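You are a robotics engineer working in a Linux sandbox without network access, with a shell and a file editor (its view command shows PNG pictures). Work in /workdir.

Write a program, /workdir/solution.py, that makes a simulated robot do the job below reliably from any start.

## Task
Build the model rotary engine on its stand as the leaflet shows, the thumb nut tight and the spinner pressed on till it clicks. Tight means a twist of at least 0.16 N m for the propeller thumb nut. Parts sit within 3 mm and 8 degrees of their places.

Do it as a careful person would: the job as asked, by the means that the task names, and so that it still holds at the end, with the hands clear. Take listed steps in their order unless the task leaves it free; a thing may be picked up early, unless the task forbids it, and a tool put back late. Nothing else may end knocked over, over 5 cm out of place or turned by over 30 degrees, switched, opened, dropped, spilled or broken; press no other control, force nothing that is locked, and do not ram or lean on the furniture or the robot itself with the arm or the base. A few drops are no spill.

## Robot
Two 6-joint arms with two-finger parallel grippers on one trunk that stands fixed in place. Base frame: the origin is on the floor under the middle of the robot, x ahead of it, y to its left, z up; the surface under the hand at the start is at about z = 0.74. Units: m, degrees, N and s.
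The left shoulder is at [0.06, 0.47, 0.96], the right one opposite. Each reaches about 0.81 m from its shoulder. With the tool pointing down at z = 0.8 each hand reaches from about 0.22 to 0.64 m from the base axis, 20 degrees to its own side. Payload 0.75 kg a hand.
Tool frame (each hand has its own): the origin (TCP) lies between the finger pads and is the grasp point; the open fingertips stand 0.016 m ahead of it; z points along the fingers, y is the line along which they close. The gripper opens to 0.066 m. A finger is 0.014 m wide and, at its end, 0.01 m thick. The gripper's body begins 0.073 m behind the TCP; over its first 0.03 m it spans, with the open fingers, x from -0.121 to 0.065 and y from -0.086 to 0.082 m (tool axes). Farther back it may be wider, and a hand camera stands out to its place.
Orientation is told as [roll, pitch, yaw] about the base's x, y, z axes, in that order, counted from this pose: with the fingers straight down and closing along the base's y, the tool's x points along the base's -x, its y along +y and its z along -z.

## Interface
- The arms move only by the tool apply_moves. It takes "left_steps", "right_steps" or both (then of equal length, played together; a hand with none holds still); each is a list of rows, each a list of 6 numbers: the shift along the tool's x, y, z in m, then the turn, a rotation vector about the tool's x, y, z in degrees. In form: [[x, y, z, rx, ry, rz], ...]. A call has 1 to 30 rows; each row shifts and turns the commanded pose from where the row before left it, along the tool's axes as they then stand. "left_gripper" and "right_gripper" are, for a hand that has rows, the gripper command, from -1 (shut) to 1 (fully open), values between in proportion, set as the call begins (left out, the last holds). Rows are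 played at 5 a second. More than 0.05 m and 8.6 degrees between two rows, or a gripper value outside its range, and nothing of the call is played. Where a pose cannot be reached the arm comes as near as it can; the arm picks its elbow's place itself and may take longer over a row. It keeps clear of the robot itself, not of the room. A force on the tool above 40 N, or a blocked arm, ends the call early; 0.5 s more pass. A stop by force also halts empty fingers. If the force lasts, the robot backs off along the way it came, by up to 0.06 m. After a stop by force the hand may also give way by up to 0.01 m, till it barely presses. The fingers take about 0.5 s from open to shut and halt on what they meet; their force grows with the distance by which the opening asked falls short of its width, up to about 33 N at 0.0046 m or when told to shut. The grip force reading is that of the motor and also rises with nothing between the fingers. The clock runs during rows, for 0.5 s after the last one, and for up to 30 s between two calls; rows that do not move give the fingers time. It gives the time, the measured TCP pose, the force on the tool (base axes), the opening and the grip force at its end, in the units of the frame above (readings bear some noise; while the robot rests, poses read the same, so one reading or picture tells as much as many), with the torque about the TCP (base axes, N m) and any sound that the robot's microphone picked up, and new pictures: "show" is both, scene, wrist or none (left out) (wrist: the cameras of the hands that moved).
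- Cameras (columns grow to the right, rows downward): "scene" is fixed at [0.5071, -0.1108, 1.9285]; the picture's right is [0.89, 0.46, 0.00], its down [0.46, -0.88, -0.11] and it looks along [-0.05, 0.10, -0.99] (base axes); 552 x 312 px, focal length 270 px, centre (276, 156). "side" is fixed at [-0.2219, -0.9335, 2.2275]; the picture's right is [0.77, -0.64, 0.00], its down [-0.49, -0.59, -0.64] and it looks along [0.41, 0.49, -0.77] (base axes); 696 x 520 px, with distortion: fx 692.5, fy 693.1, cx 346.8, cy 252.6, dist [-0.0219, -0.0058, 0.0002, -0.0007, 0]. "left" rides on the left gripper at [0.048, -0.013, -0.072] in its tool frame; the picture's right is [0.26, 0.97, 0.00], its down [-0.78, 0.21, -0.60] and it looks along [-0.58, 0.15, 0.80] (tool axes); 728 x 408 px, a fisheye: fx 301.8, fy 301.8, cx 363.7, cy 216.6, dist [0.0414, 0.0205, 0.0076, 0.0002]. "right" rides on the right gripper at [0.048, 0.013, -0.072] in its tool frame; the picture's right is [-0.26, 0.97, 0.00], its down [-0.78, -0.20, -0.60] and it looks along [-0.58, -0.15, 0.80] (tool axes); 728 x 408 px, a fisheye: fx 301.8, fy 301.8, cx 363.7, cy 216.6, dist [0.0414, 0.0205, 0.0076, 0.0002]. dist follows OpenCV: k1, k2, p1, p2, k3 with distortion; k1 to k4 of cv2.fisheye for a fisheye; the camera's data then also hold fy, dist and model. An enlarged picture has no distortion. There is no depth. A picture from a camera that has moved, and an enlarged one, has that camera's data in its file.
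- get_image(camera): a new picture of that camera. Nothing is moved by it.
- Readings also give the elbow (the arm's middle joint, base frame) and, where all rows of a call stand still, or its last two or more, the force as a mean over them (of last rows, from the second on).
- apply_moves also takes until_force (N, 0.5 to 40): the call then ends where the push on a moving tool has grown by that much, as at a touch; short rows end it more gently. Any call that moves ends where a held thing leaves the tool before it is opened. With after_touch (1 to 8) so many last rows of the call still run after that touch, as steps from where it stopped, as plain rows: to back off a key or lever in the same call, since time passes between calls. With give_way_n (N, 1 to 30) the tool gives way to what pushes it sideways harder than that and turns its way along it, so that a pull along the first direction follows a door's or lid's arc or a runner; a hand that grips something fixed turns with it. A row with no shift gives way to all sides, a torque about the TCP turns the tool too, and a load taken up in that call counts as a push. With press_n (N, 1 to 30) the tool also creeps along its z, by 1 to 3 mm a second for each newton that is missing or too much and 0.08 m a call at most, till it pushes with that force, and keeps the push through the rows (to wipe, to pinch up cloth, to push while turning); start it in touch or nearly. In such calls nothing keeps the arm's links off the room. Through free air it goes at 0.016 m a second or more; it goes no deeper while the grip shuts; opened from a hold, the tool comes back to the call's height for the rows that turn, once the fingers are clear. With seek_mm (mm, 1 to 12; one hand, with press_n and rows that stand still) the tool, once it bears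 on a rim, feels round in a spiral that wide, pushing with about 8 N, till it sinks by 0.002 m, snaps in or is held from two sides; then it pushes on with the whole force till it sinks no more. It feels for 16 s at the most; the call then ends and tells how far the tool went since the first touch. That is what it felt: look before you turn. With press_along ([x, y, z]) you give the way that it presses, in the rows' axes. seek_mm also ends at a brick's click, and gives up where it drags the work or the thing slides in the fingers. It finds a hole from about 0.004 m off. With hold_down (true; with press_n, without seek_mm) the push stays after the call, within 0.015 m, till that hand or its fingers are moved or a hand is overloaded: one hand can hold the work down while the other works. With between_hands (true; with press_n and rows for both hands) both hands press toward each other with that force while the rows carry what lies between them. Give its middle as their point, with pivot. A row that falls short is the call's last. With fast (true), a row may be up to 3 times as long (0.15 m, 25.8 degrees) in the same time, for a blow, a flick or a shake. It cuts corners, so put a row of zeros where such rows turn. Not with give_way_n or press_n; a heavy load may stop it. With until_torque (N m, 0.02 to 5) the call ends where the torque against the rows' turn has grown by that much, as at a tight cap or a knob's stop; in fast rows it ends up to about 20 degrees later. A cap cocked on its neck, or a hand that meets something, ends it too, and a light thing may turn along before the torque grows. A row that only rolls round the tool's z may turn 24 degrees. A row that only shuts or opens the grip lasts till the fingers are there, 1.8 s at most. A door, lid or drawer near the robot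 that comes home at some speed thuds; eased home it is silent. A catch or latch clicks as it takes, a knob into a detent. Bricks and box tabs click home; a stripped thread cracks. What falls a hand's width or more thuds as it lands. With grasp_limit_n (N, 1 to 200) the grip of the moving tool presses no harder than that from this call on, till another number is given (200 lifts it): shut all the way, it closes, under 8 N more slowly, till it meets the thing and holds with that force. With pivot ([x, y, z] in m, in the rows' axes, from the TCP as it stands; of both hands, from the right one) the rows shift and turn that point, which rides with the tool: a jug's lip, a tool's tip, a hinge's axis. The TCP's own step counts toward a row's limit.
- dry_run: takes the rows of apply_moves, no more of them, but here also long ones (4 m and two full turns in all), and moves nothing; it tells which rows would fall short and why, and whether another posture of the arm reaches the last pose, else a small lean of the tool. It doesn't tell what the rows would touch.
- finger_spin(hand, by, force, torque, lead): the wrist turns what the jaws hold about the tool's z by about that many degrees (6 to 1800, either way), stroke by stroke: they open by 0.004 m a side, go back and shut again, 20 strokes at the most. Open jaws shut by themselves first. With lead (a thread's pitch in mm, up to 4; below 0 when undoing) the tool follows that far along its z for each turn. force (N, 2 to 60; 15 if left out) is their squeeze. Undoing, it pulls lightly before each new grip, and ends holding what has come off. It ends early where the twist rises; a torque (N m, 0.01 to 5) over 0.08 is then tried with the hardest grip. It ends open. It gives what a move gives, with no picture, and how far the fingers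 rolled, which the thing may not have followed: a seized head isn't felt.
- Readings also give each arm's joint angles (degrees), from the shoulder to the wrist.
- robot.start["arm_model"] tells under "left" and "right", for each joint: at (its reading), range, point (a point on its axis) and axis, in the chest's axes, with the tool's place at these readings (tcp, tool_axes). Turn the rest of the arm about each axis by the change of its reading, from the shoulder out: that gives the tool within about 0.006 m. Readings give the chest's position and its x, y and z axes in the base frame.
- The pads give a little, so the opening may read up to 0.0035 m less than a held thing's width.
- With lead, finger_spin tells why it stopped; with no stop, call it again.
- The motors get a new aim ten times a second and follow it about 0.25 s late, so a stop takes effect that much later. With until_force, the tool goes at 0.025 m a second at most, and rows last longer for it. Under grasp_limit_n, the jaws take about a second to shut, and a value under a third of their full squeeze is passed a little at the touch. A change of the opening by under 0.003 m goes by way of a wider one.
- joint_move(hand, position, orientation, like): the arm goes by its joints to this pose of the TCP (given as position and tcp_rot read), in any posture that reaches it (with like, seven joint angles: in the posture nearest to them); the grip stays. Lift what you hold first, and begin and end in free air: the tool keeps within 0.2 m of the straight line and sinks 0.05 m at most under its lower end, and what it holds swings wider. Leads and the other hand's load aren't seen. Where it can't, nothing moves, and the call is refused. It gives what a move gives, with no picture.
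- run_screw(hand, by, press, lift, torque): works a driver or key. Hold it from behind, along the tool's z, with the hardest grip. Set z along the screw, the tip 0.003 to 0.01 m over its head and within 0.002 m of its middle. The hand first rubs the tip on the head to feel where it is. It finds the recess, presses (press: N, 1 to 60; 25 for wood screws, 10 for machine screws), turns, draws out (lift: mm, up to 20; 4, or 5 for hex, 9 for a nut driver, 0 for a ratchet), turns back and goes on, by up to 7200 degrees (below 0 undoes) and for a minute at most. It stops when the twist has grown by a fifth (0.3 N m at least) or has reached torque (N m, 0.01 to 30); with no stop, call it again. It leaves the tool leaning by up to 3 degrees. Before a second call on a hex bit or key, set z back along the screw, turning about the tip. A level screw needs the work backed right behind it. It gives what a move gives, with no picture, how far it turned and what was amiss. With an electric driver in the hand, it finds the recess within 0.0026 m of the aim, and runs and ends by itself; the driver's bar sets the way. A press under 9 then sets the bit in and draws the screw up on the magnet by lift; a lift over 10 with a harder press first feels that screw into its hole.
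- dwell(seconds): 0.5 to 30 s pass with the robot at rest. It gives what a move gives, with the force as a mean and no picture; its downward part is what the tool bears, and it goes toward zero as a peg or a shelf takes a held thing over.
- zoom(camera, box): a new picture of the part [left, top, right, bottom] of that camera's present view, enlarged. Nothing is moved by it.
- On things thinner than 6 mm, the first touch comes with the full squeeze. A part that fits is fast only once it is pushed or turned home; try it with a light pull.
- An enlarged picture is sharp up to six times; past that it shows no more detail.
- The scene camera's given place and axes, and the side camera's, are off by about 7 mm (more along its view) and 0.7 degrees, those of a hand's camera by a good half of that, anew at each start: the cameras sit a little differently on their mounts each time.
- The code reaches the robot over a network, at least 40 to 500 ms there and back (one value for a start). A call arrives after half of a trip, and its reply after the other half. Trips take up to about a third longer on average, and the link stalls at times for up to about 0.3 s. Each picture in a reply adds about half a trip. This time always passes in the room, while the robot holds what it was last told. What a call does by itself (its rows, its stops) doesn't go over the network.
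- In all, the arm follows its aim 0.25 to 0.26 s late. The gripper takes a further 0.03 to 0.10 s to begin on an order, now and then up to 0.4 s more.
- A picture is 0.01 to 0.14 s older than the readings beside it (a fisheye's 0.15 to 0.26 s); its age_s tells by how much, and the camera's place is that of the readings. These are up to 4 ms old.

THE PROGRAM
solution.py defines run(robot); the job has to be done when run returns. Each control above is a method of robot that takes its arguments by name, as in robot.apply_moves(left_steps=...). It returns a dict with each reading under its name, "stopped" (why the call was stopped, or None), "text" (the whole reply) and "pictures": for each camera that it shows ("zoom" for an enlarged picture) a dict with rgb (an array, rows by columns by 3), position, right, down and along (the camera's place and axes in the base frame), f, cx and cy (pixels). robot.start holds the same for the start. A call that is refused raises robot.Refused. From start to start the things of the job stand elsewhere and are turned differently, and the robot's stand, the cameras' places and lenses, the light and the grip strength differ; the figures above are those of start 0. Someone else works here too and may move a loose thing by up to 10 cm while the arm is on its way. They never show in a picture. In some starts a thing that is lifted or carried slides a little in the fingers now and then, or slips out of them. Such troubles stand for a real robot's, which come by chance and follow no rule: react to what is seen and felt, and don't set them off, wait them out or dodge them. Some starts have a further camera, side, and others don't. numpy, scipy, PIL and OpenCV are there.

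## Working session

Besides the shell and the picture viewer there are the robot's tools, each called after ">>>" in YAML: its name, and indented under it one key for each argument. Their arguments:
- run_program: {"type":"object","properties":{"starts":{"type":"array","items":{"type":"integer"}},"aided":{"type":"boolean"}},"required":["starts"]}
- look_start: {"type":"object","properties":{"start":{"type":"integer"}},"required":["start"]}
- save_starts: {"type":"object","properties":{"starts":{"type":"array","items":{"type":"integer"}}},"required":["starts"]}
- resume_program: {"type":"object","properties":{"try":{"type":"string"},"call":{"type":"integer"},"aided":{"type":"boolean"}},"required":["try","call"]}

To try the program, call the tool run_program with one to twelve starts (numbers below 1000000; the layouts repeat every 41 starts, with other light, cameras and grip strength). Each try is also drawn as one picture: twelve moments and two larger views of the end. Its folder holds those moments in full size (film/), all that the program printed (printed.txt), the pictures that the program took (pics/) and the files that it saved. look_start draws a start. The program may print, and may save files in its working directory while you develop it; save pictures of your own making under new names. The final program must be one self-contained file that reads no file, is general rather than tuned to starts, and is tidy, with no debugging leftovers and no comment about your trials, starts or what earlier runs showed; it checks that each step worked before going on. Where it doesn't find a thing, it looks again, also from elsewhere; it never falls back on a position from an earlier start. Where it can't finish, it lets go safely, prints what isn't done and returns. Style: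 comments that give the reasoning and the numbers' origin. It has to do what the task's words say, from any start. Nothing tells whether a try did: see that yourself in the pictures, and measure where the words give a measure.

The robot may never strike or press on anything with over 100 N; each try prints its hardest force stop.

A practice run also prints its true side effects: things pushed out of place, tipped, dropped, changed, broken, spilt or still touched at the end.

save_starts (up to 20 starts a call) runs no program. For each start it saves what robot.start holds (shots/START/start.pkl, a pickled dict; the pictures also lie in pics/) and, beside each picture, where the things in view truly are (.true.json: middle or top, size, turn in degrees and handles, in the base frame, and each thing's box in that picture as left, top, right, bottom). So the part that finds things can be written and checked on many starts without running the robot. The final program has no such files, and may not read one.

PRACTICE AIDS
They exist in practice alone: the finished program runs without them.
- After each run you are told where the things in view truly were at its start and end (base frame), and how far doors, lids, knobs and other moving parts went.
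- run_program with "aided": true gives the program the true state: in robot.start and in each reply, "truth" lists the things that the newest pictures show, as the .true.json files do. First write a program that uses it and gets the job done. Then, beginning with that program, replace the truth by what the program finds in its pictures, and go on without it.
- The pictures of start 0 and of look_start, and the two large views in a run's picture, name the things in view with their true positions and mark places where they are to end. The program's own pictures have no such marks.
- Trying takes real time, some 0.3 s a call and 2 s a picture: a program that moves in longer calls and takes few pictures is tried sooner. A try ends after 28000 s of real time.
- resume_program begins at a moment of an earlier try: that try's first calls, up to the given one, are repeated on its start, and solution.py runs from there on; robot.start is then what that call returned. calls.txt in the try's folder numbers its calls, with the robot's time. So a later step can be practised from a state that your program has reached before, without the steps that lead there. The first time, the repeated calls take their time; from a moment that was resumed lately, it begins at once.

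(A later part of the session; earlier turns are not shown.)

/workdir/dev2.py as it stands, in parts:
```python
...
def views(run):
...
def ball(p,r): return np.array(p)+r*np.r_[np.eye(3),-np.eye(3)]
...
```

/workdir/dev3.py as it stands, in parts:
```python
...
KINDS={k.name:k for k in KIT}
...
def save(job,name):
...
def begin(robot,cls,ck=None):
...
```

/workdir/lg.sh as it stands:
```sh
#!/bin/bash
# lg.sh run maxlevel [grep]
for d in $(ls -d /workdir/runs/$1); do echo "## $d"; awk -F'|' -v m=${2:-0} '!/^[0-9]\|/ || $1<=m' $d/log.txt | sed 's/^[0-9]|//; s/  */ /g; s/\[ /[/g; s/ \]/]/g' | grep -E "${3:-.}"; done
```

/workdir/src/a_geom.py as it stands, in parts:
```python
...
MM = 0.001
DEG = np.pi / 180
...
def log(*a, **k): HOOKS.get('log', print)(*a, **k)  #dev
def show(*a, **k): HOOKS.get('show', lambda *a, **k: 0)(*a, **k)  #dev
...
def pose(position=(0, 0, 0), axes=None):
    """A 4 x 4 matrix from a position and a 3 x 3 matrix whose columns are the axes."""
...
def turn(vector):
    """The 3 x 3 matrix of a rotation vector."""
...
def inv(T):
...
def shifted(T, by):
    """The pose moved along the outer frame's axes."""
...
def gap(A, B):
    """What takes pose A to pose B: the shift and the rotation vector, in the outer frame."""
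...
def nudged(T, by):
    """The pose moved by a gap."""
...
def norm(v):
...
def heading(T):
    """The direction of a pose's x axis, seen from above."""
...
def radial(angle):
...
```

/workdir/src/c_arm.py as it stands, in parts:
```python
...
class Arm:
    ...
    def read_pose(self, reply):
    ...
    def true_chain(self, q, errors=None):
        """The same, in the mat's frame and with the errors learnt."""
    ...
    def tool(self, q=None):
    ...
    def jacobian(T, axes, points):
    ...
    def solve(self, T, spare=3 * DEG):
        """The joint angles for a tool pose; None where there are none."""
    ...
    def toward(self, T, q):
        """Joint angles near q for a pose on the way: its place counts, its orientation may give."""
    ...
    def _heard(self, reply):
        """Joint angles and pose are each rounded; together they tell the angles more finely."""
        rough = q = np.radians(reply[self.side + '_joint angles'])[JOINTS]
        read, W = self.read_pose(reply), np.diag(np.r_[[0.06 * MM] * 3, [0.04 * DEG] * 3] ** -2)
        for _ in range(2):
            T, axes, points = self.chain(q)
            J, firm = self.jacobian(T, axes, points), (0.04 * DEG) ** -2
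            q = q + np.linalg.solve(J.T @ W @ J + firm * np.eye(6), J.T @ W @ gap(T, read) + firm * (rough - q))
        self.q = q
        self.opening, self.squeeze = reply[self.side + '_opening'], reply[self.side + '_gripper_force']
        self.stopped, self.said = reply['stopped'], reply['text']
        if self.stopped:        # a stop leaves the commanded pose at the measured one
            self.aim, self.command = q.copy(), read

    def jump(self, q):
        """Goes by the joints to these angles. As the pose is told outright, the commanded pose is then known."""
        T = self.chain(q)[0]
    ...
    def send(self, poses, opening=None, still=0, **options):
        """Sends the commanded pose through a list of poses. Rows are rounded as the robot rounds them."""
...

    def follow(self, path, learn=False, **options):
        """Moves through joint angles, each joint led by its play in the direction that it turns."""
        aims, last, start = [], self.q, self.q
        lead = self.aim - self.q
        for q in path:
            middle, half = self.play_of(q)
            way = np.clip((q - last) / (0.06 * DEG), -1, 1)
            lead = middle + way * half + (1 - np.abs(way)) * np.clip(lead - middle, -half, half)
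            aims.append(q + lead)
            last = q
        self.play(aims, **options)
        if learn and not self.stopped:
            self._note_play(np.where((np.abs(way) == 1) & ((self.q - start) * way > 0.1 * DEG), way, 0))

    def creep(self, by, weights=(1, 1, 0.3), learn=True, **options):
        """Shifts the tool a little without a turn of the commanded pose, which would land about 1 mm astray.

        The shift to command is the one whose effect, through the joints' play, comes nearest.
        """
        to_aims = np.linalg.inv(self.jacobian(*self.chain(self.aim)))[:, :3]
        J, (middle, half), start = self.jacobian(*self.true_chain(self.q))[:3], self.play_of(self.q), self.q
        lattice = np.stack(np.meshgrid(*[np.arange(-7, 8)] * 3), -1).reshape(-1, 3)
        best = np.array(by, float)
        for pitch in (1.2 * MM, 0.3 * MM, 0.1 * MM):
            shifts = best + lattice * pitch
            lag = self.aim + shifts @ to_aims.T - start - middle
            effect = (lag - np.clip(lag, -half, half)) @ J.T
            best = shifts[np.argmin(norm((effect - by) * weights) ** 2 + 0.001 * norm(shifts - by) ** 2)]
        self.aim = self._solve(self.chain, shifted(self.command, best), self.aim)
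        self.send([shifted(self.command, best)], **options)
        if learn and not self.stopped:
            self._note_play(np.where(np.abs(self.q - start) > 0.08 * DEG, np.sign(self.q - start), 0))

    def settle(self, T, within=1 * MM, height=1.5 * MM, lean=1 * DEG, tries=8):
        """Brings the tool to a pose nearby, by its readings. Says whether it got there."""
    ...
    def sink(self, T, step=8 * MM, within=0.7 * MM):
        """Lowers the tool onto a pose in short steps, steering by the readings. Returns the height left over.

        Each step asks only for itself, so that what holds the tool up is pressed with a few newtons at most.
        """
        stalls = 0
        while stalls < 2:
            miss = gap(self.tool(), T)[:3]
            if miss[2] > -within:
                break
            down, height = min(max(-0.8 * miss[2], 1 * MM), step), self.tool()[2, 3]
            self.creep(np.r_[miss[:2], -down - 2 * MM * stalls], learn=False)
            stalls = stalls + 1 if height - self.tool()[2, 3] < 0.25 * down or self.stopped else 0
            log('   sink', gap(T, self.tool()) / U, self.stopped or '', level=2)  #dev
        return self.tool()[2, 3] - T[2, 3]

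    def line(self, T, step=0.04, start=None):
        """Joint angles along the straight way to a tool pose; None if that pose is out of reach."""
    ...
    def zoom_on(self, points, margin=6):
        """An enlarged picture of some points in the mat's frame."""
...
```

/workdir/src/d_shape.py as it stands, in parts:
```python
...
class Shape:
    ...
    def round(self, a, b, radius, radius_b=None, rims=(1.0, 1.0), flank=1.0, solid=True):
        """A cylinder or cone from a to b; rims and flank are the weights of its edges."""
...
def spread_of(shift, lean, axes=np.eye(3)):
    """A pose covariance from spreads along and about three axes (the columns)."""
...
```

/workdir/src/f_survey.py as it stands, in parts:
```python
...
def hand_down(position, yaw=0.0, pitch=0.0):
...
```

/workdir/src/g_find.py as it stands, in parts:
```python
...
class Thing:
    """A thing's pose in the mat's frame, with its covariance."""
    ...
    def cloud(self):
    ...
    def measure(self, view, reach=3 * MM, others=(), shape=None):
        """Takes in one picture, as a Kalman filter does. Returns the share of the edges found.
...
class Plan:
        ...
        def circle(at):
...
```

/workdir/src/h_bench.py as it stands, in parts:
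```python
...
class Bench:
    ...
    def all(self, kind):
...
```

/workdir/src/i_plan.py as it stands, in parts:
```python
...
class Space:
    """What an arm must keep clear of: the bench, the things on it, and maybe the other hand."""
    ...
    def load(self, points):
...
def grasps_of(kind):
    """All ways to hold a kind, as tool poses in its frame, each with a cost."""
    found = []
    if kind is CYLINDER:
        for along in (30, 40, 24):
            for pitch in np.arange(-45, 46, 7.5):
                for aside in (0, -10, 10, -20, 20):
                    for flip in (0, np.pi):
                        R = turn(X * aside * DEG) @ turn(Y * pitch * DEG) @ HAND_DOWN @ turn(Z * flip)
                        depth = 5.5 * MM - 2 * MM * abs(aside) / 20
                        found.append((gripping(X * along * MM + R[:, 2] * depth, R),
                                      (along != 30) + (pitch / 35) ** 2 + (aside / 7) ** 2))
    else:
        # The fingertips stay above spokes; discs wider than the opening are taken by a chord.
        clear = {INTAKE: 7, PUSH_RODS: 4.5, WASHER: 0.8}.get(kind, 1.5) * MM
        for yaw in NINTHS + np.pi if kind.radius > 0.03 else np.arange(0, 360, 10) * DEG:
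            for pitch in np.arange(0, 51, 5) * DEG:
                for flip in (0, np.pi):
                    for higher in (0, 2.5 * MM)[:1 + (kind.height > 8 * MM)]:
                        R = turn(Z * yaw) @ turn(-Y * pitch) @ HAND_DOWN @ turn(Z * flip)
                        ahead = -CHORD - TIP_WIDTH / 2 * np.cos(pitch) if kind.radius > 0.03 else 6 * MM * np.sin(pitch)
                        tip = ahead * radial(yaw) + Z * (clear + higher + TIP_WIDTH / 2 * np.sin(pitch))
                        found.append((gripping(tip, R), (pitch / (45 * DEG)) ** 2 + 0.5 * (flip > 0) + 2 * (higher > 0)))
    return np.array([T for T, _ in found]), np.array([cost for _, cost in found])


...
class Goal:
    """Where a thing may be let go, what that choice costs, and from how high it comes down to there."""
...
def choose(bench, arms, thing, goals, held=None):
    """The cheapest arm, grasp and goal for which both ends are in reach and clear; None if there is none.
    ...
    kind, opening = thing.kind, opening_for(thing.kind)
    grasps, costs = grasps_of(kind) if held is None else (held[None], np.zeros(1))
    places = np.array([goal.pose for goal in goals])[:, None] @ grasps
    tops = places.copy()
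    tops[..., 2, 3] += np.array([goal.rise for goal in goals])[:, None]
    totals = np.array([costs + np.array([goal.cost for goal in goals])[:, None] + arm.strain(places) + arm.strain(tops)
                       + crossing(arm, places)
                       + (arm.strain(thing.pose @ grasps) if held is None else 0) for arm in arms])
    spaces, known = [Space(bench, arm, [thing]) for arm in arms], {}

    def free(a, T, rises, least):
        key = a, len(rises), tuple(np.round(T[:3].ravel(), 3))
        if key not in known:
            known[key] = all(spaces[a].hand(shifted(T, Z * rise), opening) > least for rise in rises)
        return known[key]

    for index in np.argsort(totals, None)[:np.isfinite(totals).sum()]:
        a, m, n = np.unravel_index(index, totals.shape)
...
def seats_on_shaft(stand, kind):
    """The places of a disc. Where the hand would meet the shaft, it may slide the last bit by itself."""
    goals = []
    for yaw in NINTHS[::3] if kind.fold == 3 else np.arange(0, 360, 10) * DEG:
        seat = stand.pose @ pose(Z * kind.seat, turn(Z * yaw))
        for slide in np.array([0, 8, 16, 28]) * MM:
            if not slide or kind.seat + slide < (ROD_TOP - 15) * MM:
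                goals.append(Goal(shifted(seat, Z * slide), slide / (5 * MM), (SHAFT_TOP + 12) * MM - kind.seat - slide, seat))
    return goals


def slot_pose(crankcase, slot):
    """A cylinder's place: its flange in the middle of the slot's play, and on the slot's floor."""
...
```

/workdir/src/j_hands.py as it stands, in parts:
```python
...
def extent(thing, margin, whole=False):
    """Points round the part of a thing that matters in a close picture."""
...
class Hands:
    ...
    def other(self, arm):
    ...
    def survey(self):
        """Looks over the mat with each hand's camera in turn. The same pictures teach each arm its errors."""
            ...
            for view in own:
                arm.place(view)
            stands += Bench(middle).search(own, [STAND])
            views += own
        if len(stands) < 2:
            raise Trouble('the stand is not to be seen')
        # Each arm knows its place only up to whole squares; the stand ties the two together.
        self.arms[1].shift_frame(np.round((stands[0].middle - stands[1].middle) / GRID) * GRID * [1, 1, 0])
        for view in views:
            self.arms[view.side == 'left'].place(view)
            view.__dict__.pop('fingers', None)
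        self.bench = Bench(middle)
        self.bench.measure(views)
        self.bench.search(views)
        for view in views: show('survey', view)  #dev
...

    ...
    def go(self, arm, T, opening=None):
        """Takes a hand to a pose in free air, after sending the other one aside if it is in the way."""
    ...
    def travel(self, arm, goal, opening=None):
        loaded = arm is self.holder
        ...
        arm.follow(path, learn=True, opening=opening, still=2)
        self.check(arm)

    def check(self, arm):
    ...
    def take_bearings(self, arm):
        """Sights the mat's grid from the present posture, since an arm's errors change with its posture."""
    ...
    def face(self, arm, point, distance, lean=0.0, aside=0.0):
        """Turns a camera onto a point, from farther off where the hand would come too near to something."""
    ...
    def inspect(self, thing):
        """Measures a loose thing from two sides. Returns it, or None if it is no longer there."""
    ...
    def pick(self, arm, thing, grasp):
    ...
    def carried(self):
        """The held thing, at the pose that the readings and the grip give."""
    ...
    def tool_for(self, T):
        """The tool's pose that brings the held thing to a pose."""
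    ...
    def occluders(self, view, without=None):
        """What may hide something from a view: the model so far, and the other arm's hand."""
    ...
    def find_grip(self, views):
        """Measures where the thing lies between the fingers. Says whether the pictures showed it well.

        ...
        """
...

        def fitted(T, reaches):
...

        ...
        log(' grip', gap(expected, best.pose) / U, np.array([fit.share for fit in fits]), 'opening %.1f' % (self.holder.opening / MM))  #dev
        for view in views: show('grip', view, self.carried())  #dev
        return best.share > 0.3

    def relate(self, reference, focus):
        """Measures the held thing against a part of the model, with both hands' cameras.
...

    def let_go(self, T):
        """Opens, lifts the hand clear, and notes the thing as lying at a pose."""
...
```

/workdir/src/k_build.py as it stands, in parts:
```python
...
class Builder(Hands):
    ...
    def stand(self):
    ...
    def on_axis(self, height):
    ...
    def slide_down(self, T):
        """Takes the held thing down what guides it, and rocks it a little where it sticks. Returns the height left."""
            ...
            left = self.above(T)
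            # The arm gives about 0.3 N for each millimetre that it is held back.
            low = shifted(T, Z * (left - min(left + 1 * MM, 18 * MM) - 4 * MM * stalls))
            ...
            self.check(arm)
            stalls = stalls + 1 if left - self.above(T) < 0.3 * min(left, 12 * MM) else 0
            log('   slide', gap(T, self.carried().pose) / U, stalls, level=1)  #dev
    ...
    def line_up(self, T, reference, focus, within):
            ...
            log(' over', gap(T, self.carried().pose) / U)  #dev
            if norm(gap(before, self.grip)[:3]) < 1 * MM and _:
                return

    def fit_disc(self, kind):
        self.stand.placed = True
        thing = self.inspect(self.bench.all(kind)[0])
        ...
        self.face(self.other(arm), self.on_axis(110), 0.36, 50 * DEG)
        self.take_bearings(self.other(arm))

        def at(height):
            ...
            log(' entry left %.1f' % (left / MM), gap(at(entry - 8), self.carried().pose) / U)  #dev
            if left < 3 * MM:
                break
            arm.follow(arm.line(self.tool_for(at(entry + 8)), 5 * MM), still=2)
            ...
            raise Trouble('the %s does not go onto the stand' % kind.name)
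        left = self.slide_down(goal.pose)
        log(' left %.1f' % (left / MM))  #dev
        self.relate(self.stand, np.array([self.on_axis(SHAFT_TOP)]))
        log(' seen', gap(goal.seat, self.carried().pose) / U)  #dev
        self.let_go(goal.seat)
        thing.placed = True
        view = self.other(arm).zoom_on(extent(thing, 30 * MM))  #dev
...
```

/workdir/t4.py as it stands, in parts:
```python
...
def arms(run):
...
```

```bash
cd /workdir && cat > t15.py <<'E'
from dev3 import *
job,n=pickle.load(open('runs/021_start4/ck_crankcase.pkl','rb'))
V=views('runs/021_start4'); st=job.stand
for i,v in list(enumerate(V))[-9:]:
    if v.tag=='bearings': continue
    v.things.append(('stand',st.pose))
    t=Thing(STAND,st.pose,spread_of(3*MM,2*DEG)); s=t.measure(v,5*MM,[(KINDS[n].sketch,T) for n,T in v.things[:1]]+[(p.kind.sketch,p.pose) for p in job.bench.things if p.kind in(RING,INTAKE)])
    print(i,v.tag,v.side,gap(st.pose@pose(Z*0.13),t.pose@pose(Z*0.13))/U,'%.2f'%s)
pickle.dump([{k:x for k,x in v.__dict__.items() if k not in('rgb','_slopes','fingers','_lines')} for v in V],open('runs/021_start4/views.pkl','wb'))
n=len(V); os.system("python3 pv.py '021*' 3 0.7 %d-%d"%(n-3,n-1))
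E
python3 t15.py
```

```text
40 grip left [ 2.04 -1.58 -0.18  0.33  0.7  -0.08] 0.60
41 grip right [ 1.09  1.22 -0.74 -0.64  0.52  0.03] 0.72
42 grip left [ 1.14 -0.76 -2.19  0.36  0.45  0.88] 0.67
43 grip right [ 2.79  3.02 -1.58 -1.06  1.29  0.53] 0.69
44 grip left [-1.06 -1.13  0.91 -0.06 -0.33  1.02] 0.32
45 grip right [ 2.35  2.56  0.07 -0.55  0.48  1.76] 0.68
46 placed left [ 1.17  1.7  -0.85 -0.23 -0.4   0.74] 0.59
```

View /workdir/v/a.png

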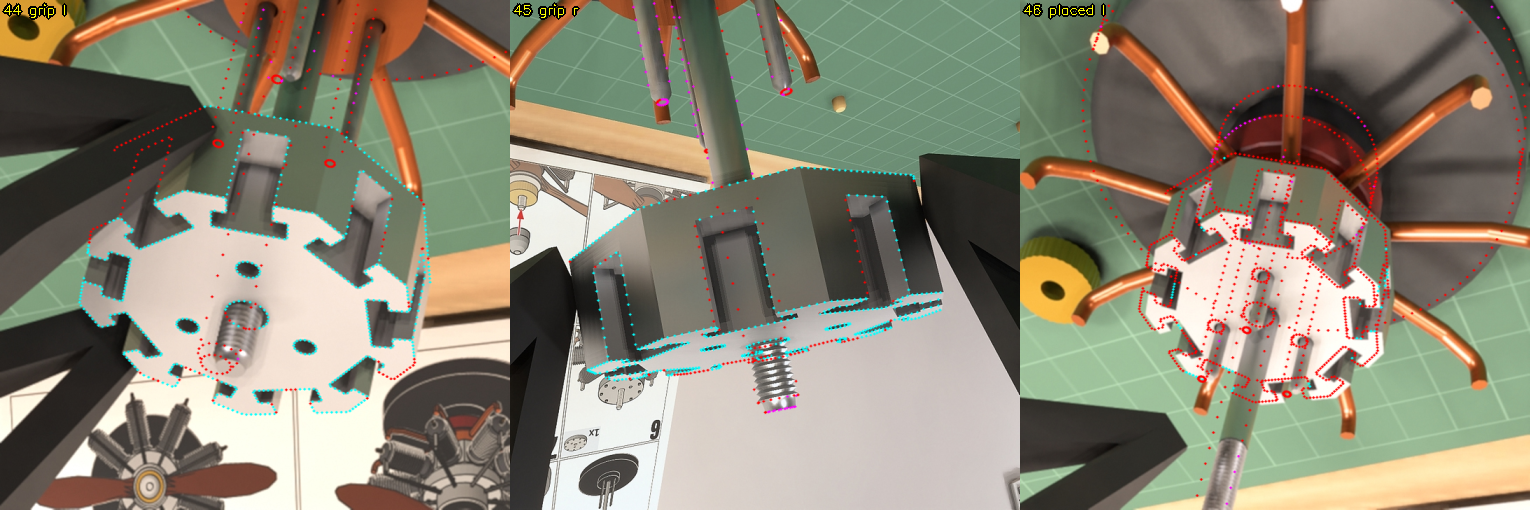

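```bash
cd /workdir
./lg.sh '021*' 2 'sink|at grasp|entry' | cut -c1-100
```

```text
## /workdir/runs/021_start4
60|100 sink [-1.17 0.57 14.78 0.59 1.04 -0.19] 
61|100 sink [-1.57 0.39 8.55 0.55 0.98 -0.01] 
62|101 sink [0.32 -0.58 3.26 0.08 0.22 -0.03] 
63|102 sink [-0.74 -0.56 2.05 0.08 0.16 0.1] 
64|103 sink [-1.12 0.22 1.26 0.08 0.41 0.02] 
65|104 sink [-0.75 0.23 0.27 0.2 0.53 0.09] 
65|104 at grasp [-0.75 0.23 0.27 0.2 0.53 0.09]
94|146 sink [-0.05 0.26 7.85 0.42 0.45 -0.32] 
95|147 sink [-0.01 -0.08 3.76 0.35 0.14 -0.1] 
96|148 sink [-0.35 0.02 0.81 0.41 0.34 -0.14] 
96|148 entry left 0.8 [-0.47 0.16 0.8 0.41 0.34 -0.14]
127|190 sink [1.04 0.33 19.08 0.29 0.53 -0.35] 
128|191 sink [1.16 0.09 12.88 0.02 0.08 -0.27] 
129|192 sink [0.04 0.36 4.82 0.01 0.35 -0.25] 
130|193 sink [-0.21 0.17 1.32 0.04 0.37 -0.28] 
131|194 sink [-0.27 0.47 -1.14 0.07 0.54 -0.26] 
131|194 at grasp [-0.27 0.47 -1.14 0.07 0.54 -0.26]
157|221 sink [-0.46 -0.1 7.39 -0.5 -0.54 -0.04] 
158|222 sink [0.05 0.92 3.37 -1.24 -1.23 -0.34] 
159|223 sink [0.23 0.77 0.12 -1.59 -1.66 -0.16] 
159|223 entry left 0.1 [0.93 0.09 0.25 -1.59 -1.66 -0.16]
195|270 sink [-0.94 -0.12 17.72 -0.21 0.28 0.25] 
196|270 sink [-0.63 -2.7 4.23 -0.76 0.92 0.15] 
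197|271 sink [-0.62 -2.24 -2.74 -0.7 0.96 0.24] 
197|271 at grasp [-0.62 -2.24 -2.74 -0.7 0.96 0.24]
231|308 sink [0.07 0.4 9.81 0.01 -0.16 0.21] 
232|309 sink [-0.01 0.32 7.21 0.07 -0.2 0.24] 
233|310 sink [-0.6 0.67 4.63 0.16 -0.28 0.39] 
234|311 sink [-0.19 0.47 1.74 0.31 -0.38 0.44] 
234|311 entry left 1.7 [-0.23 0.7 1.97 0.31 -0.38 0.44]
```

```bash
cd /workdir && python3 - <<'E'
p='src/c_arm.py'; s=open(p).read()
s=s.replace('''    def follow(self, path, learn=False, **options):
        """Moves through joint angles, each joint led by its play in the direction that it turns."""
''','''    def straining(self, force):
        """How far the joints' aims must lead for the tool to push with a force."""
        return self.jacobian(*self.true_chain(self.q))[:3].T @ force / self.STIFFNESS

    def give(self, force):
        """How far a free tool moves when told to push with a force."""
        return self.jacobian(*self.true_chain(self.q))[:3] @ self.straining(force)

    def follow(self, path, learn=False, push=np.zeros(3), **options):
        """Moves through joint angles, each joint led by its play in the direction that it turns."""
''')
s=s.replace("            aims.append(q + lead)\n","            aims.append(q + lead + self.straining(push))\n")
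open(p,'w').write(s)
p='src/j_hands.py'; s=open(p).read()
a=s.index("        for view in views:\n            to_camera, cover = inv(view.pose)"); b=s.index("    def let_go")
s=s[:a]+'''        self.find_model(reference, views)
        return self.find_grip(views)

    def find_model(self, reference, views):
        """Follows the stand, which is heavy but loose, by one part of the model; then sets each view right by that part."""
        others = [self.occluders(view, reference) + ([(self.held.kind.sketch, self.carried().pose)] if self.held else []) for view in views]
        trial = Thing(reference.kind, reference.pose, None)
        for reach in (3 * MM, 1.2 * MM):
            trial.spread = spread_of([reach, reach, 0.1 * MM], np.array([0.05, 0.05, 1]) * DEG)
            shares = [trial.measure(view, reach, hiding) for view, hiding in zip(views, others)]
        log(' model', gap(reference.pose, trial.pose) / U, np.array(shares))  #dev
        if min(shares) < 0.3:
            return False
        moved = np.eye(4) if not reference.placed else trial.pose @ inv(reference.pose)
        moved = shifted(pose(axes=turn(Z * heading(moved))), (trial.pose[:3, 3] - turn(Z * heading(moved)) @ reference.pose[:3, 3]) * [1, 1, 0])
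        for part in self.bench.things:
            part.pose = moved @ part.pose if part.placed else part.pose
        for view, hiding in zip(views, others):
            trial = Thing(reference.kind, reference.pose, spread_of(0.6 * MM, 0.05 * DEG))
            trial.measure(view, 1 * MM, hiding)
            log('  view', view.side, gap(reference.pose, trial.pose)[:3] / MM, level=1)  #dev
            view.pose = shifted(view.pose, reference.pose[:3, 3] - trial.pose[:3, 3])
        return True

'''+s[b:]
s=s.replace("moved = np.eye(4) if not reference.placed else trial.pose @ inv(reference.pose)\n        moved = shifted(pose(axes=turn(Z * heading(moved))), (trial.pose[:3, 3] - turn(Z * heading(moved)) @ reference.pose[:3, 3]) * [1, 1, 0])",
"moved = nudged(reference.pose, gap(reference.pose, trial.pose) * [1, 1, 0, 0, 0, 1]) @ inv(reference.pose)")
open(p,'w').write(s)
p='src/k_build.py'; s=open(p).read()
a=s.index("            # The arm gives about"); b=s.index("            self.check(arm)\n            stalls")
s=s[:a]+'''            # A push that is held back must not turn sideways, or friction wedges the part on its guide.
            push = -Z * (0.5 + min(left / (8 * MM), 1.5) + 1.5 * stalls)
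            low = shifted(T, Z * max(left - (2 if stalls else 7) * MM, 0))
            rocks = np.array([[1, 0, 2], [0, 1, -2], [-1, 0, 2], [0, -1, -2]] * bool(stalls) + [[0, 0, 0]]) * 0.8 * DEG * stalls
            arm.follow([arm.toward(self.tool_for(nudged(low, np.r_[0, 0, 0, rock])), arm.q) for rock in rocks.repeat(2, 0)], push=push)
'''+s[b:]
s=s.replace("0.3 * min(left, 12 * MM)","0.3 * min(left, 8 * MM)")
s+='''
    def feel_in(self, T):
        """Lands the held thing lightly on the rim round pose T and slides it about till it drops in."""
        arm = self.holder
        for i in range(22):
            aside = 0.22 * MM * np.sqrt(max(i - 3, 0)) * radial(2.4 * i)
            miss = gap(self.carried().pose, T)[:3]
            if miss[2] > 2 * MM:
                return True
            arm.creep((miss + aside) * [1, 1, 0] + arm.give(-0.8 * Z), learn=False)
            self.check(arm)
            log('   feel', gap(T, self.carried().pose) / U, level=1)  #dev
        return False
'''
open(p,'w').write(s)
E
cat > solution.py <<'E'
import sys; sys.path.insert(0,'/workdir')
from dev3 import *
for k in KIT: k.middle=28*MM*X if k.fold==1 else k.height/2*Z
@guarded
def run(robot):
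    job=begin(robot,Builder,'/workdir/runs/021_start4/ck_crankcase.pkl')
    case=job.bench.all(CRANKCASE)[0]
    views=[]
    for arm in job.arms:
        job.face(arm,job.on_axis(110),0.36,50*DEG); views.append(arm.zoom_on(extent(case,25*MM)))
    job.find_model(case,views)
    for v in views: show('model',v,case)
    free=list(range(9))
    for n in range(2):
        thing=min([t for t in job.bench.all(CYLINDER) if not t.placed],key=lambda t:t.tilt+norm(t.middle-job.stand.middle))
        thing=job.inspect(thing)
        goals=[Goal(slot_pose(case.pose,s),0,26*MM) for s in free]
        arm,grasp,goal=choose(job.bench,job.arms,thing,goals); slot=free.pop(goals.index(goal)); log('slot',slot,heading(goal.pose)/DEG)
        job.pick(arm,thing,grasp)
        job.face(job.other(arm),job.on_axis(110),0.36,50*DEG)
        mouth=lambda: shifted(slot_pose(case.pose,slot),16*MM*Z)
        job.go(arm,job.tool_for(shifted(mouth(),12*MM*Z))); job.take_bearings(arm)
        for h in (5,2.5):
            job.relate(case,extent(case,2*MM))
            arm.settle(job.tool_for(shifted(mouth(),h*MM*Z)),0.4*MM,1.5*MM,0.8*DEG); log(' over',gap(mouth(),job.carried().pose)/U)
        save(job,'hover%d'%n)
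        ok=job.feel_in(mouth()); log('in',ok)
        if not ok: job.relate(case,extent(case,2*MM)); return
        log('left',job.slide_down(slot_pose(case.pose,slot))/MM)
        job.relate(case,extent(case,2*MM)); log(' seen',gap(slot_pose(case.pose,slot),job.carried().pose)/U)
        job.let_go(slot_pose(case.pose,slot)); thing.placed=True
        show('placed',job.other(arm).zoom_on(extent(thing,10*MM)),thing)
        save(job,'cyl%d'%n)
E
```

```text
(no output)
```

>>> resume_program:
  try: "021_start4"
  call: 248
  aided: true

```text
start 4: the program ran to its end; ended at 510 s after 151 calls; force stops 0; side effects: none; picture: runs/022_start4/film.png
truly, at the start (base frame, m): mounting ring middle [0.439, 0.454, 0.755], turned 132.0 degrees; intake pipe ring middle [0.653, 0.446, 0.757], turned 103.0 degrees; crankcase middle [0.585, -0.049, 0.759], turned -90.0 degrees; finned cylinder middle [0.382, 0.383, 0.763], turned -175.0 degrees; finned cylinder middle [0.326, 0.264, 0.763], turned -177.0 degrees; finned cylinder middle [0.373, 0.11, 0.763], turned 93.0 degrees; finned cylinder middle [0.44, 0.582, 0.754], turned 1.0 degrees; finned cylinder middle [0.46, 0.242, 0.763], turned -69.0 degrees; finned cylinder middle [0.308, 0.376, 0.763], turned -144.0 degrees; finned cylinder middle [0.333, 0.527, 0.763], turned -99.0 degrees; finned cylinder middle [0.454, 0.341, 0.763], turned 18.0 degrees; finned cylinder middle [0.511, 0.572, 0.76], turned 95.0 degrees; crankcase cover middle [0.485, -0.054, 0.754], turned -90.0 degrees; push rod ring middle [0.582, -0.292, 0.756], turned -122.0 degrees; propeller boss middle [0.333, -0.171, 0.754], turned 87.0 degrees; wooden propeller middle [0.394, -0.091, 0.756], turned -89.0 degrees
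truly, at the end (base frame, m): mounting ring middle [0.505, 0.125, 0.781], turned -88.0 degrees; intake pipe ring middle [0.507, 0.126, 0.795], turned 31.0 degrees; crankcase middle [0.606, 0.225, 0.759], turned 157.0 degrees; finned cylinder middle [0.382, 0.383, 0.763], turned -175.0 degrees; finned cylinder middle [0.326, 0.264, 0.763], turned -177.0 degrees; finned cylinder middle [0.461, 0.151, 0.812], turned 149.0 degrees; finned cylinder middle [0.44, 0.582, 0.754], turned 1.0 degrees; finned cylinder middle [0.434, 0.137, 0.771], turned 153.0 degrees; finned cylinder middle [0.308, 0.376, 0.763], turned -144.0 degrees; finned cylinder middle [0.333, 0.527, 0.763], turned -99.0 degrees; finned cylinder middle [0.454, 0.341, 0.763], turned 18.0 degrees; finned cylinder middle [0.511, 0.572, 0.76], turned 95.0 degrees; crankcase cover middle [0.485, -0.054, 0.754], turned -90.0 degrees; push rod ring middle [0.582, -0.292, 0.756], turned -122.0 degrees; propeller boss middle [0.333, -0.171, 0.754], turned 87.0 degrees; wooden propeller middle [0.394, -0.091, 0.756], turned -89.0 degrees
```

```bash
cd /workdir && ./lg.sh '022*' 1 | grep -v bearings | cut -c1-170
```

```text
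## /workdir/runs/022_start4
254|332 model [0.19 0.33 -0.04 0. 0. -0.78] [0.07 0.08]
264|343 inspect cylinder [450.1 261.9 10.2] z [-0. -0. 1.] merit 0.78
264|343 choose cylinder left cost 0.0 checks 3 tool z [0. 0. -1.] x [1. 0. 0.] q [41.96 42.25 70.77 1.38 64.57 53.11] drop 0
264|343 slot 4 -169.99888189223648
270|356 before [0.11 -0.28 0.18 -0.12 0.19 -0.29] share 0.59
279|364 at grasp [1.89 -1.49 -0.85 -0.44 -0.4 -0.27]
280|366 shut 19.6 30.3 [1.75 -1.39 -1.66 -0.46 -0.36 -0.19]
285|370 grip [0.29 -0.22 0.02 -0.02 -0.66 -0.27] [0.67 0.67] opening 19.6
299|392 model [-0.41 -0.35 0. 0. 0. -0.07] [0. 0.16]
299|392 grip [-0.12 -0.02 0.11 0.12 0.19 0.06] [0.33 0.33 0.33 0.21 0.17 0.16] opening 19.6
303|400 over [0.2 0.48 4.32 0.14 -0.01 0.33]
308|403 model [-1.24 -0.24 0. 0. -0. -1.45] [0. 0.15]
308|403 grip [0.04 0.01 0.01 0.14 -0.05 -0.03] [0.34 0.34 0.34 0.16 0.19 0.22] opening 19.6
309|408 over [-0.25 0.46 3.76 0.42 0.02 0.21]
309|408 == checkpoint hover0 309 cpu 17
310|409 feel [-0.26 0.16 2.13 0.47 0.05 0.19]
311|409 feel [0.12 -0.15 0.85 0.4 0.01 0.2]
312|410 feel [0.72 -0.51 -0.53 0.26 -0.14 0.21]
313|411 feel [-0.2 0.18 -3.71 0.32 -0.09 0.18]
313|411 in True
314|412 slide [-1.32 0.99 0.97 0.38 0.64 0.14] 0
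315|413 slide [-0.93 0.37 0.86 0.05 0.27 0.12] 1
316|416 slide [-3.7 1.54 -5.19 0.54 0.71 -0.11] 0
316|416 left -5.194274436443075
322|419 model [0.01 -0.38 -0. -0.01 -0. 0.92] [0. 0.15]
322|419 grip [0.06 -0.01 0.08 -0.13 -0.25 -0.01] [0.35 0.35 0.35 0.23 0.2 0.18] opening 19.6
322|419 seen [-3.12 1.43 -4.64 0.41 0.47 -0.1]
326|426 == checkpoint cyl0 326 cpu 21
338|439 inspect cylinder [374.56 78.14 10.43] z [-0. 0. 1.] merit 0.76
338|439 choose cylinder left cost 0.0 checks 2 tool z [0. 0. -1.] x [1. 0. 0.] q [38.57 38.8 77.25 1.41 61.54 9.73] drop 0
338|439 slot 3 150.00109944940007
343|446 before [0.24 0.33 0.12 0.16 0.03 -0.13] share 0.60
348|451 at grasp [-1.74 2.04 0.67 0.2 0.04 -0.29]
349|452 shut 19.5 30.2 [-1.59 1.55 0.19 0.25 0.51 -0.31]
354|456 grip [-0.06 -0.17 0.03 0.49 0.62 -0.09] [0.67 0.67] opening 19.5
365|475 model [0.58 0.34 0.01 -0. -0. -0.46] [0. 0.11]
365|475 grip [0.08 -0.05 -0.12 -0.23 0.02 -0.03] [0.33 0.32 0.32 0.2 0.17 0.21] opening 19.5
371|484 over [-0.19 0.11 3.53 0.15 0.13 -0.02]
377|487 model [-1.06 0.64 -0. 0. -0. -1.26] [0. 0.1]
377|487 grip [-0.09 -0.04 0.03 0.17 0.03 -0.1] [0.34 0.34 0.34 0.19 0.18 0.22] opening 19.5
378|491 over [0.15 -0. 2. 0.27 0.06 -0.08]
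378|491 == checkpoint hover1 378 cpu 30
379|491 feel [-0.49 0.69 0.08 0.29 0.08 -0.08]
380|492 feel [-0.57 0.68 0.37 0.32 0.12 -0.08]
381|493 feel [0.07 -0.25 0.33 0.19 -0.04 -0.1]
382|494 feel [0.03 0.33 -0.47 0.2 -0.03 -0.12]
383|495 feel [-0.85 1.05 -0.76 0.38 0.16 -0.13]
384|496 feel [-0.28 -0.79 -0.72 0.14 -0.12 -0.19]
385|496 feel [-0.67 0.22 -1.57 0.21 -0.03 -0.11]
386|497 feel [-1.07 -0.42 -2.42 0.16 -0.08 -0.21]
386|497 in True
387|498 slide [-2.6 0.3 3.36 0.59 0.43 -0.19] 0
388|499 slide [-2.01 -0.07 1.03 0.44 0.26 -0.24] 0
389|500 slide [-2.06 0.73 -0.56 0.52 0.45 -0.23] 0
389|500 left -0.5634986980581069
394|503 model [1.45 -0.25 -0. 0. 0. 0.71] [0. 0.11]
394|503 grip [0.07 0.01 0.15 -0.12 -0.25 0.03] [0.33 0.33 0.33 0.17 0.19 0.19] opening 19.5
394|503 seen [-1.7 0.73 -0.52 0.39 0.18 -0.2]
399|510 == checkpoint cyl1 399 cpu 33
```

```bash
cd /workdir
cat > solution.py <<'E'
import sys; sys.path.insert(0,'/workdir')
from dev3 import *
@guarded
def run(robot):
    job=begin(robot,Builder); a=job.arms[1]; r=job.robot; D={}
    T0=hand_down([0.46,0.15,0.09],0,0)
    def rec(tag): D.setdefault(tag,[]).append((a.command.copy(),a.aim.copy(),a.q.copy(),a.read_pose(r.last),np.array(r.last['left_joint angles'])))
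    q0=a.solve(T0); a.jump(q0)
    for name,d in (('y',Y),('x',X),('z',-Z)):
        a.jump(q0); C=a.command.copy()
        a.send([shifted(C,-d*0.02),shifted(C,-d*0.02),shifted(C,-d*0.01),C],still=5)
        for i in range(36):
            a.send([shifted(a.command,d*0.2*MM)]); rec('rows '+name)
    for j in (0,2):
        q=q0.copy(); q[j]-=2*DEG; a.jump(q); a.jump(q0)
        for i in range(36):
            q=q0.copy(); q[j]+=0.025*DEG*i; a.jump(q); rec('joint %d'%j)
    pickle.dump(D,open('D.pkl','wb'))
E
```

```text
(no output)
```

>>> run_program:
  starts: [4]
  aided: true

```text
start 4: the program ran to its end; ended at 163 s after 191 calls; force stops 0; side effects: none; picture: runs/023_start4/film.png
truly, at the start (base frame, m): mounting ring middle [0.439, 0.454, 0.755], turned 132.0 degrees; intake pipe ring middle [0.653, 0.446, 0.757], turned 103.0 degrees; crankcase middle [0.585, -0.049, 0.759], turned -90.0 degrees; finned cylinder middle [0.382, 0.383, 0.763], turned -175.0 degrees; finned cylinder middle [0.326, 0.264, 0.763], turned -177.0 degrees; finned cylinder middle [0.373, 0.11, 0.763], turned 93.0 degrees; finned cylinder middle [0.44, 0.582, 0.754], turned 1.0 degrees; finned cylinder middle [0.46, 0.242, 0.763], turned -69.0 degrees; finned cylinder middle [0.308, 0.376, 0.763], turned -144.0 degrees; finned cylinder middle [0.333, 0.527, 0.763], turned -99.0 degrees; finned cylinder middle [0.454, 0.341, 0.763], turned 18.0 degrees; finned cylinder middle [0.511, 0.572, 0.76], turned 95.0 degrees; crankcase cover middle [0.485, -0.054, 0.754], turned -90.0 degrees; push rod ring middle [0.582, -0.292, 0.756], turned -122.0 degrees; propeller boss middle [0.333, -0.171, 0.754], turned 87.0 degrees; wooden propeller middle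 [0.394, -0.091, 0.756], turned -89.0 degrees
truly, at the end (base frame, m): mounting ring middle [0.439, 0.454, 0.755], turned 132.0 degrees; intake pipe ring middle [0.653, 0.446, 0.757], turned 103.0 degrees; crankcase middle [0.585, -0.049, 0.759], turned -90.0 degrees; finned cylinder middle [0.382, 0.383, 0.763], turned -175.0 degrees; finned cylinder middle [0.326, 0.264, 0.763], turned -177.0 degrees; finned cylinder middle [0.373, 0.11, 0.763], turned 93.0 degrees; finned cylinder middle [0.44, 0.582, 0.754], turned 1.0 degrees; finned cylinder middle [0.46, 0.242, 0.763], turned -69.0 degrees; finned cylinder middle [0.308, 0.376, 0.763], turned -144.0 degrees; finned cylinder middle [0.333, 0.527, 0.763], turned -99.0 degrees; finned cylinder middle [0.454, 0.341, 0.763], turned 18.0 degrees; finned cylinder middle [0.511, 0.572, 0.76], turned 95.0 degrees; crankcase cover middle [0.485, -0.054, 0.754], turned -90.0 degrees; push rod ring middle [0.582, -0.292, 0.756], turned -122.0 degrees; propeller boss middle [0.333, -0.171, 0.754], turned 87.0 degrees; wooden propeller middle [0.394, -0.091, 0.756], turned -89.0 degrees
```

```bash
cd /workdir && cat > plot.py <<'E'
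import cv2,numpy as np
def plots(panels,cols=3,W=480,H=300,out='/workdir/v/a.png'):
    ims=[]; C=[(0,0,220),(0,150,0),(220,0,0),(0,140,220),(180,0,180),(120,120,0),(0,0,0)]
    for title,x,ys in panels:
        im=np.full((H,W,3),255,np.uint8); ys=np.atleast_2d(ys); x=np.asarray(x,float); lo,hi=np.nanmin(ys),np.nanmax(ys)+1e-9
        px=lambda a:35+(a-x.min())/(np.ptp(x)+1e-9)*(W-45); py=lambda b:H-20-(b-lo)/(hi-lo)*(H-40)
        for f,l,h,v in((px,x.min(),x.max(),1),(py,lo,hi,0)):
            st=min([s*10.**k for s in(1,2,5) for k in range(-4,5) if (h-l)/(s*10.**k)<10])
            for t in np.arange(np.ceil(l/st)*st,h,st):
                p=int(f(t)); cv2.line(im,*(((p,0),(p,H)) if v else((0,p),(W,p))),(225,225,225)); cv2.putText(im,'%g'%round(t,5),(p-8,H-4) if v else(0,p+4),0,0.35,(0,0,0))
        for y,c in zip(ys,C*3):
            P=np.int32(np.c_[px(x),py(y)]); cv2.polylines(im,[P],False,c,1,cv2.LINE_AA)
            for p in P[:200]: cv2.circle(im,tuple(p),2,c,-1)
        cv2.putText(im,title,(40,12),0,0.45,(0,0,0)); ims.append(im)
    ims+=[np.full((H,W,3),255,np.uint8)]*(-len(ims)%cols)
    cv2.imwrite(out,np.vstack([np.hstack(ims[i:i+cols]) for i in range(0,len(ims),cols)]))
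E
cat > t15.py <<'E'
from dev3 import *; from plot import plots
D=pickle.load(open(sorted(glob.glob('runs/*/D.pkl'))[-1],'rb')); PP=[]
for k,L in D.items():
    C=np.array([l[0][:3,3] for l in L])/MM; R=np.array([l[3][:3,3] for l in L])/MM; q=np.array([l[2] for l in L])/DEG
    if k[0]=='r':
        ax='xyz'.index(k[-1]); PP.append((k+' pos',C[:,ax],(R-R[0]).T)); PP.append((k+' q',C[:,ax],(q-q[0]).T))
    else: PP.append((k,np.arange(len(L))*0.025,(q-q[0]).T))
plots(PP,4,380,300)
E
python3 t15.py
```

```text
(no output)
```

View /workdir/v/a.png

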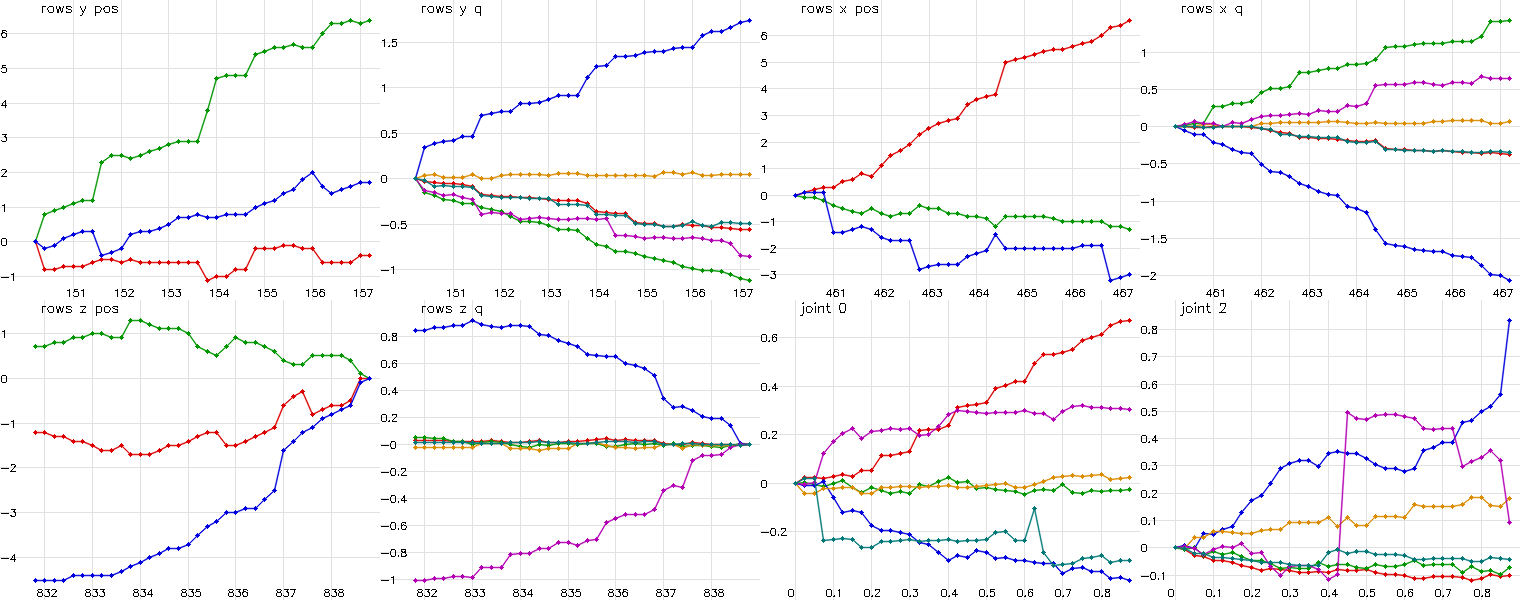

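```bash
cd /workdir && python3 - <<'E'
p='src/c_arm.py'; s=open(p).read()
s=s.replace("def creep(self, by, weights=(1, 1, 0.3), learn=True, **options):","def creep(self, by, weights=(1, 1, 0.3), learn=True, **options):")
s=s.replace("self.creep(np.r_[miss[:2], -down - 2 * MM * stalls], learn=False)","self.creep(np.r_[miss[:2], -down - 2 * MM * stalls], learn=not stalls)")
open(p,'w').write(s)
p='src/j_hands.py'; s=open(p).read()
a=s.index("        trial = Thing(reference.kind, reference.pose, None)"); b=s.index("        moved = nudged(")
s=s[:a]+'''        for _ in range(2):
            trial = Thing(reference.kind, reference.pose, None)
            for reach in (3 * MM, 1.2 * MM):
                trial.spread = spread_of([reach, reach, 0.1 * MM], np.array([0.05, 0.05, 1]) * DEG)
                shares = [trial.measure(view, reach, hiding) for view, hiding in zip(views, others)]
            log(' model', gap(reference.pose, trial.pose) / U, np.array(shares))  #dev
            if min(shares) > 0.3:
                break
            if max(shares) <= 0.3:
                return False
            views, others = [views[np.argmax(shares)]], [others[np.argmax(shares)]]
'''+s[b:]
s=s.replace("for view in views: show('grip', view, self.carried())  #dev","for view in views: show('grip', view, self.carried(), *[t for t in self.bench.things if t.placed and t.kind is (CRANKCASE if kind is CYLINDER else STAND)])  #dev")
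open(p,'w').write(s)
p='src/i_plan.py'; s=open(p).read()
s=s.replace("""    spaces, known = [Space(bench, arm, [thing]) for arm in arms], {}
""","""    # Of the thing itself, only spokes and blades are in the hand's way.
    outer = thing.cloud()[norm(kind.cloud[:, :2]) > kind.radius + 5 * MM] if kind is not CYLINDER else np.zeros((0, 3))
    spaces, known = [Space(bench, arm, [thing], more=[outer]) for arm in arms], {}
""")
s=s.replace("for higher in (0, 2.5 * MM)[:1 + (kind.height > 8 * MM)]:","for higher in (0, 2.5 * MM):")
s=s.replace("WASHER: 0.8}","WASHER: -1.8}")
s=s.replace("""        for slide in np.array([0, 8, 16, 28]) * MM:
            if not slide or kind.seat + slide < (ROD_TOP - 15) * MM:""","""        for slide in np.array([0, 4, 8, 16, 28]) * MM:
            if slide < 5 * MM or kind.seat + slide < (ROD_TOP - 15) * MM:""")
open(p,'w').write(s)
p='src/k_build.py'; s=open(p).read()
s=s.replace("if norm(gap(before, self.grip)[:3]) < 1 * MM and _:","if norm(gap(before, self.grip) / np.r_[[1 * MM] * 3, [1.5 * DEG] * 3]) < 1 and _:")
s=s.replace("arm.creep((miss + aside) * [1, 1, 0] + arm.give(-0.8 * Z), learn=False)","arm.creep((miss + aside) * [1, 1, 0] + arm.give(-0.8 * Z), learn=False)")
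s=s.replace("    def fit_disc(self, kind):\n","    def fit_disc(self, kind, hold=False):\n")
s=s.replace("        left = self.slide_down(goal.pose)\n","        left = self.slide_down(goal.pose)\n")
s=s.replace("            if left < 3 * MM:\n                break","            if left < 3 * MM or hold:\n                break")
s=s.replace("        self.let_go(goal.seat)\n","        if hold:\n            return\n        self.let_go(goal.seat)\n")
s=s.replace("        self.take_bearings(self.other(arm))\n","")
open(p,'w').write(s)
E
cat > solution.py <<'E'
import sys; sys.path.insert(0,'/workdir')
from dev3 import *
def cylinders(job):
    case=job.bench.all(CRANKCASE)[0]
    free=list(range(9))
    for n in range(4):
        thing=min([t for t in job.bench.all(CYLINDER) if not t.placed],key=lambda t:t.tilt+norm(t.middle-job.stand.middle))
        thing=job.inspect(thing)
        goals=[Goal(slot_pose(case.pose,s),0,26*MM) for s in free]
        arm,grasp,goal=choose(job.bench,job.arms,thing,goals); slot=free.pop(goals.index(goal)); log('slot',slot,heading(goal.pose)/DEG)
        job.pick(arm,thing,grasp)
        job.face(job.other(arm),job.on_axis(110),0.36,50*DEG)
        mouth=lambda: shifted(slot_pose(case.pose,slot),16*MM*Z)
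        job.go(arm,job.tool_for(shifted(mouth(),12*MM*Z))); job.take_bearings(arm)
        for h in (5,2.5):
            job.relate(case,extent(case,2*MM))
            arm.settle(job.tool_for(shifted(mouth(),h*MM*Z)),0.4*MM,1.5*MM,0.8*DEG); log(' over',gap(mouth(),job.carried().pose)/U)
        ok=job.feel_in(mouth()); log('in',ok)
        if not ok: job.relate(case,extent(case,2*MM)); return
        log('left',job.slide_down(slot_pose(case.pose,slot))/MM)
        job.relate(case,extent(case,2*MM)); log(' seen',gap(slot_pose(case.pose,slot),job.carried().pose)/U)
        job.let_go(slot_pose(case.pose,slot)); thing.placed=True
        show('placed',job.other(arm).zoom_on(extent(thing,10*MM)),thing)
        save(job,'cyl%d'%n)
def top(job):
    for k in (COVER,PUSH_RODS,BOSS,PROPELLER,WASHER):
        job.fit_disc(k); save(job,k.name.split()[-1])
    job.fit_disc(NUT,True); arm=job.holder; nut=job.held; w=job.other(arm); save(job,'nut')
    def look():
        v=w.zoom_on(extent(job.stand,0)[:1]*0+ball(job.on_axis(140),0.035))
        t=max((Thing(NUT,shifted(job.stand.pose,Z*h*MM),spread_of([0.5*MM,0.5*MM,2*MM],0.5*DEG)).fit([v],2*MM) for h in range(124,154,2)),key=lambda t:t.share)
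        log('nut',t.pose[:3,3]/MM,t.share,'tool',arm.tool()[:3,3]/MM); show('nut',v,t)
    for i in range(8):
        o=job.robot.finger_spin(hand=arm.side,by=720,lead=1.5,torque=0.2); arm._heard(o); log(o['text'][:400].replace('\n',' / ')); look()
@guarded
def run(robot):
    job=begin(robot,Builder); job.survey(); save(job,'survey')
    for k in (RING,INTAKE,CRANKCASE):
        job.fit_disc(k); save(job,k.name.split()[0])
    (cylinders if os.getcwd().endswith('start4') else top)(job)
E
```

```text
(no output)
```

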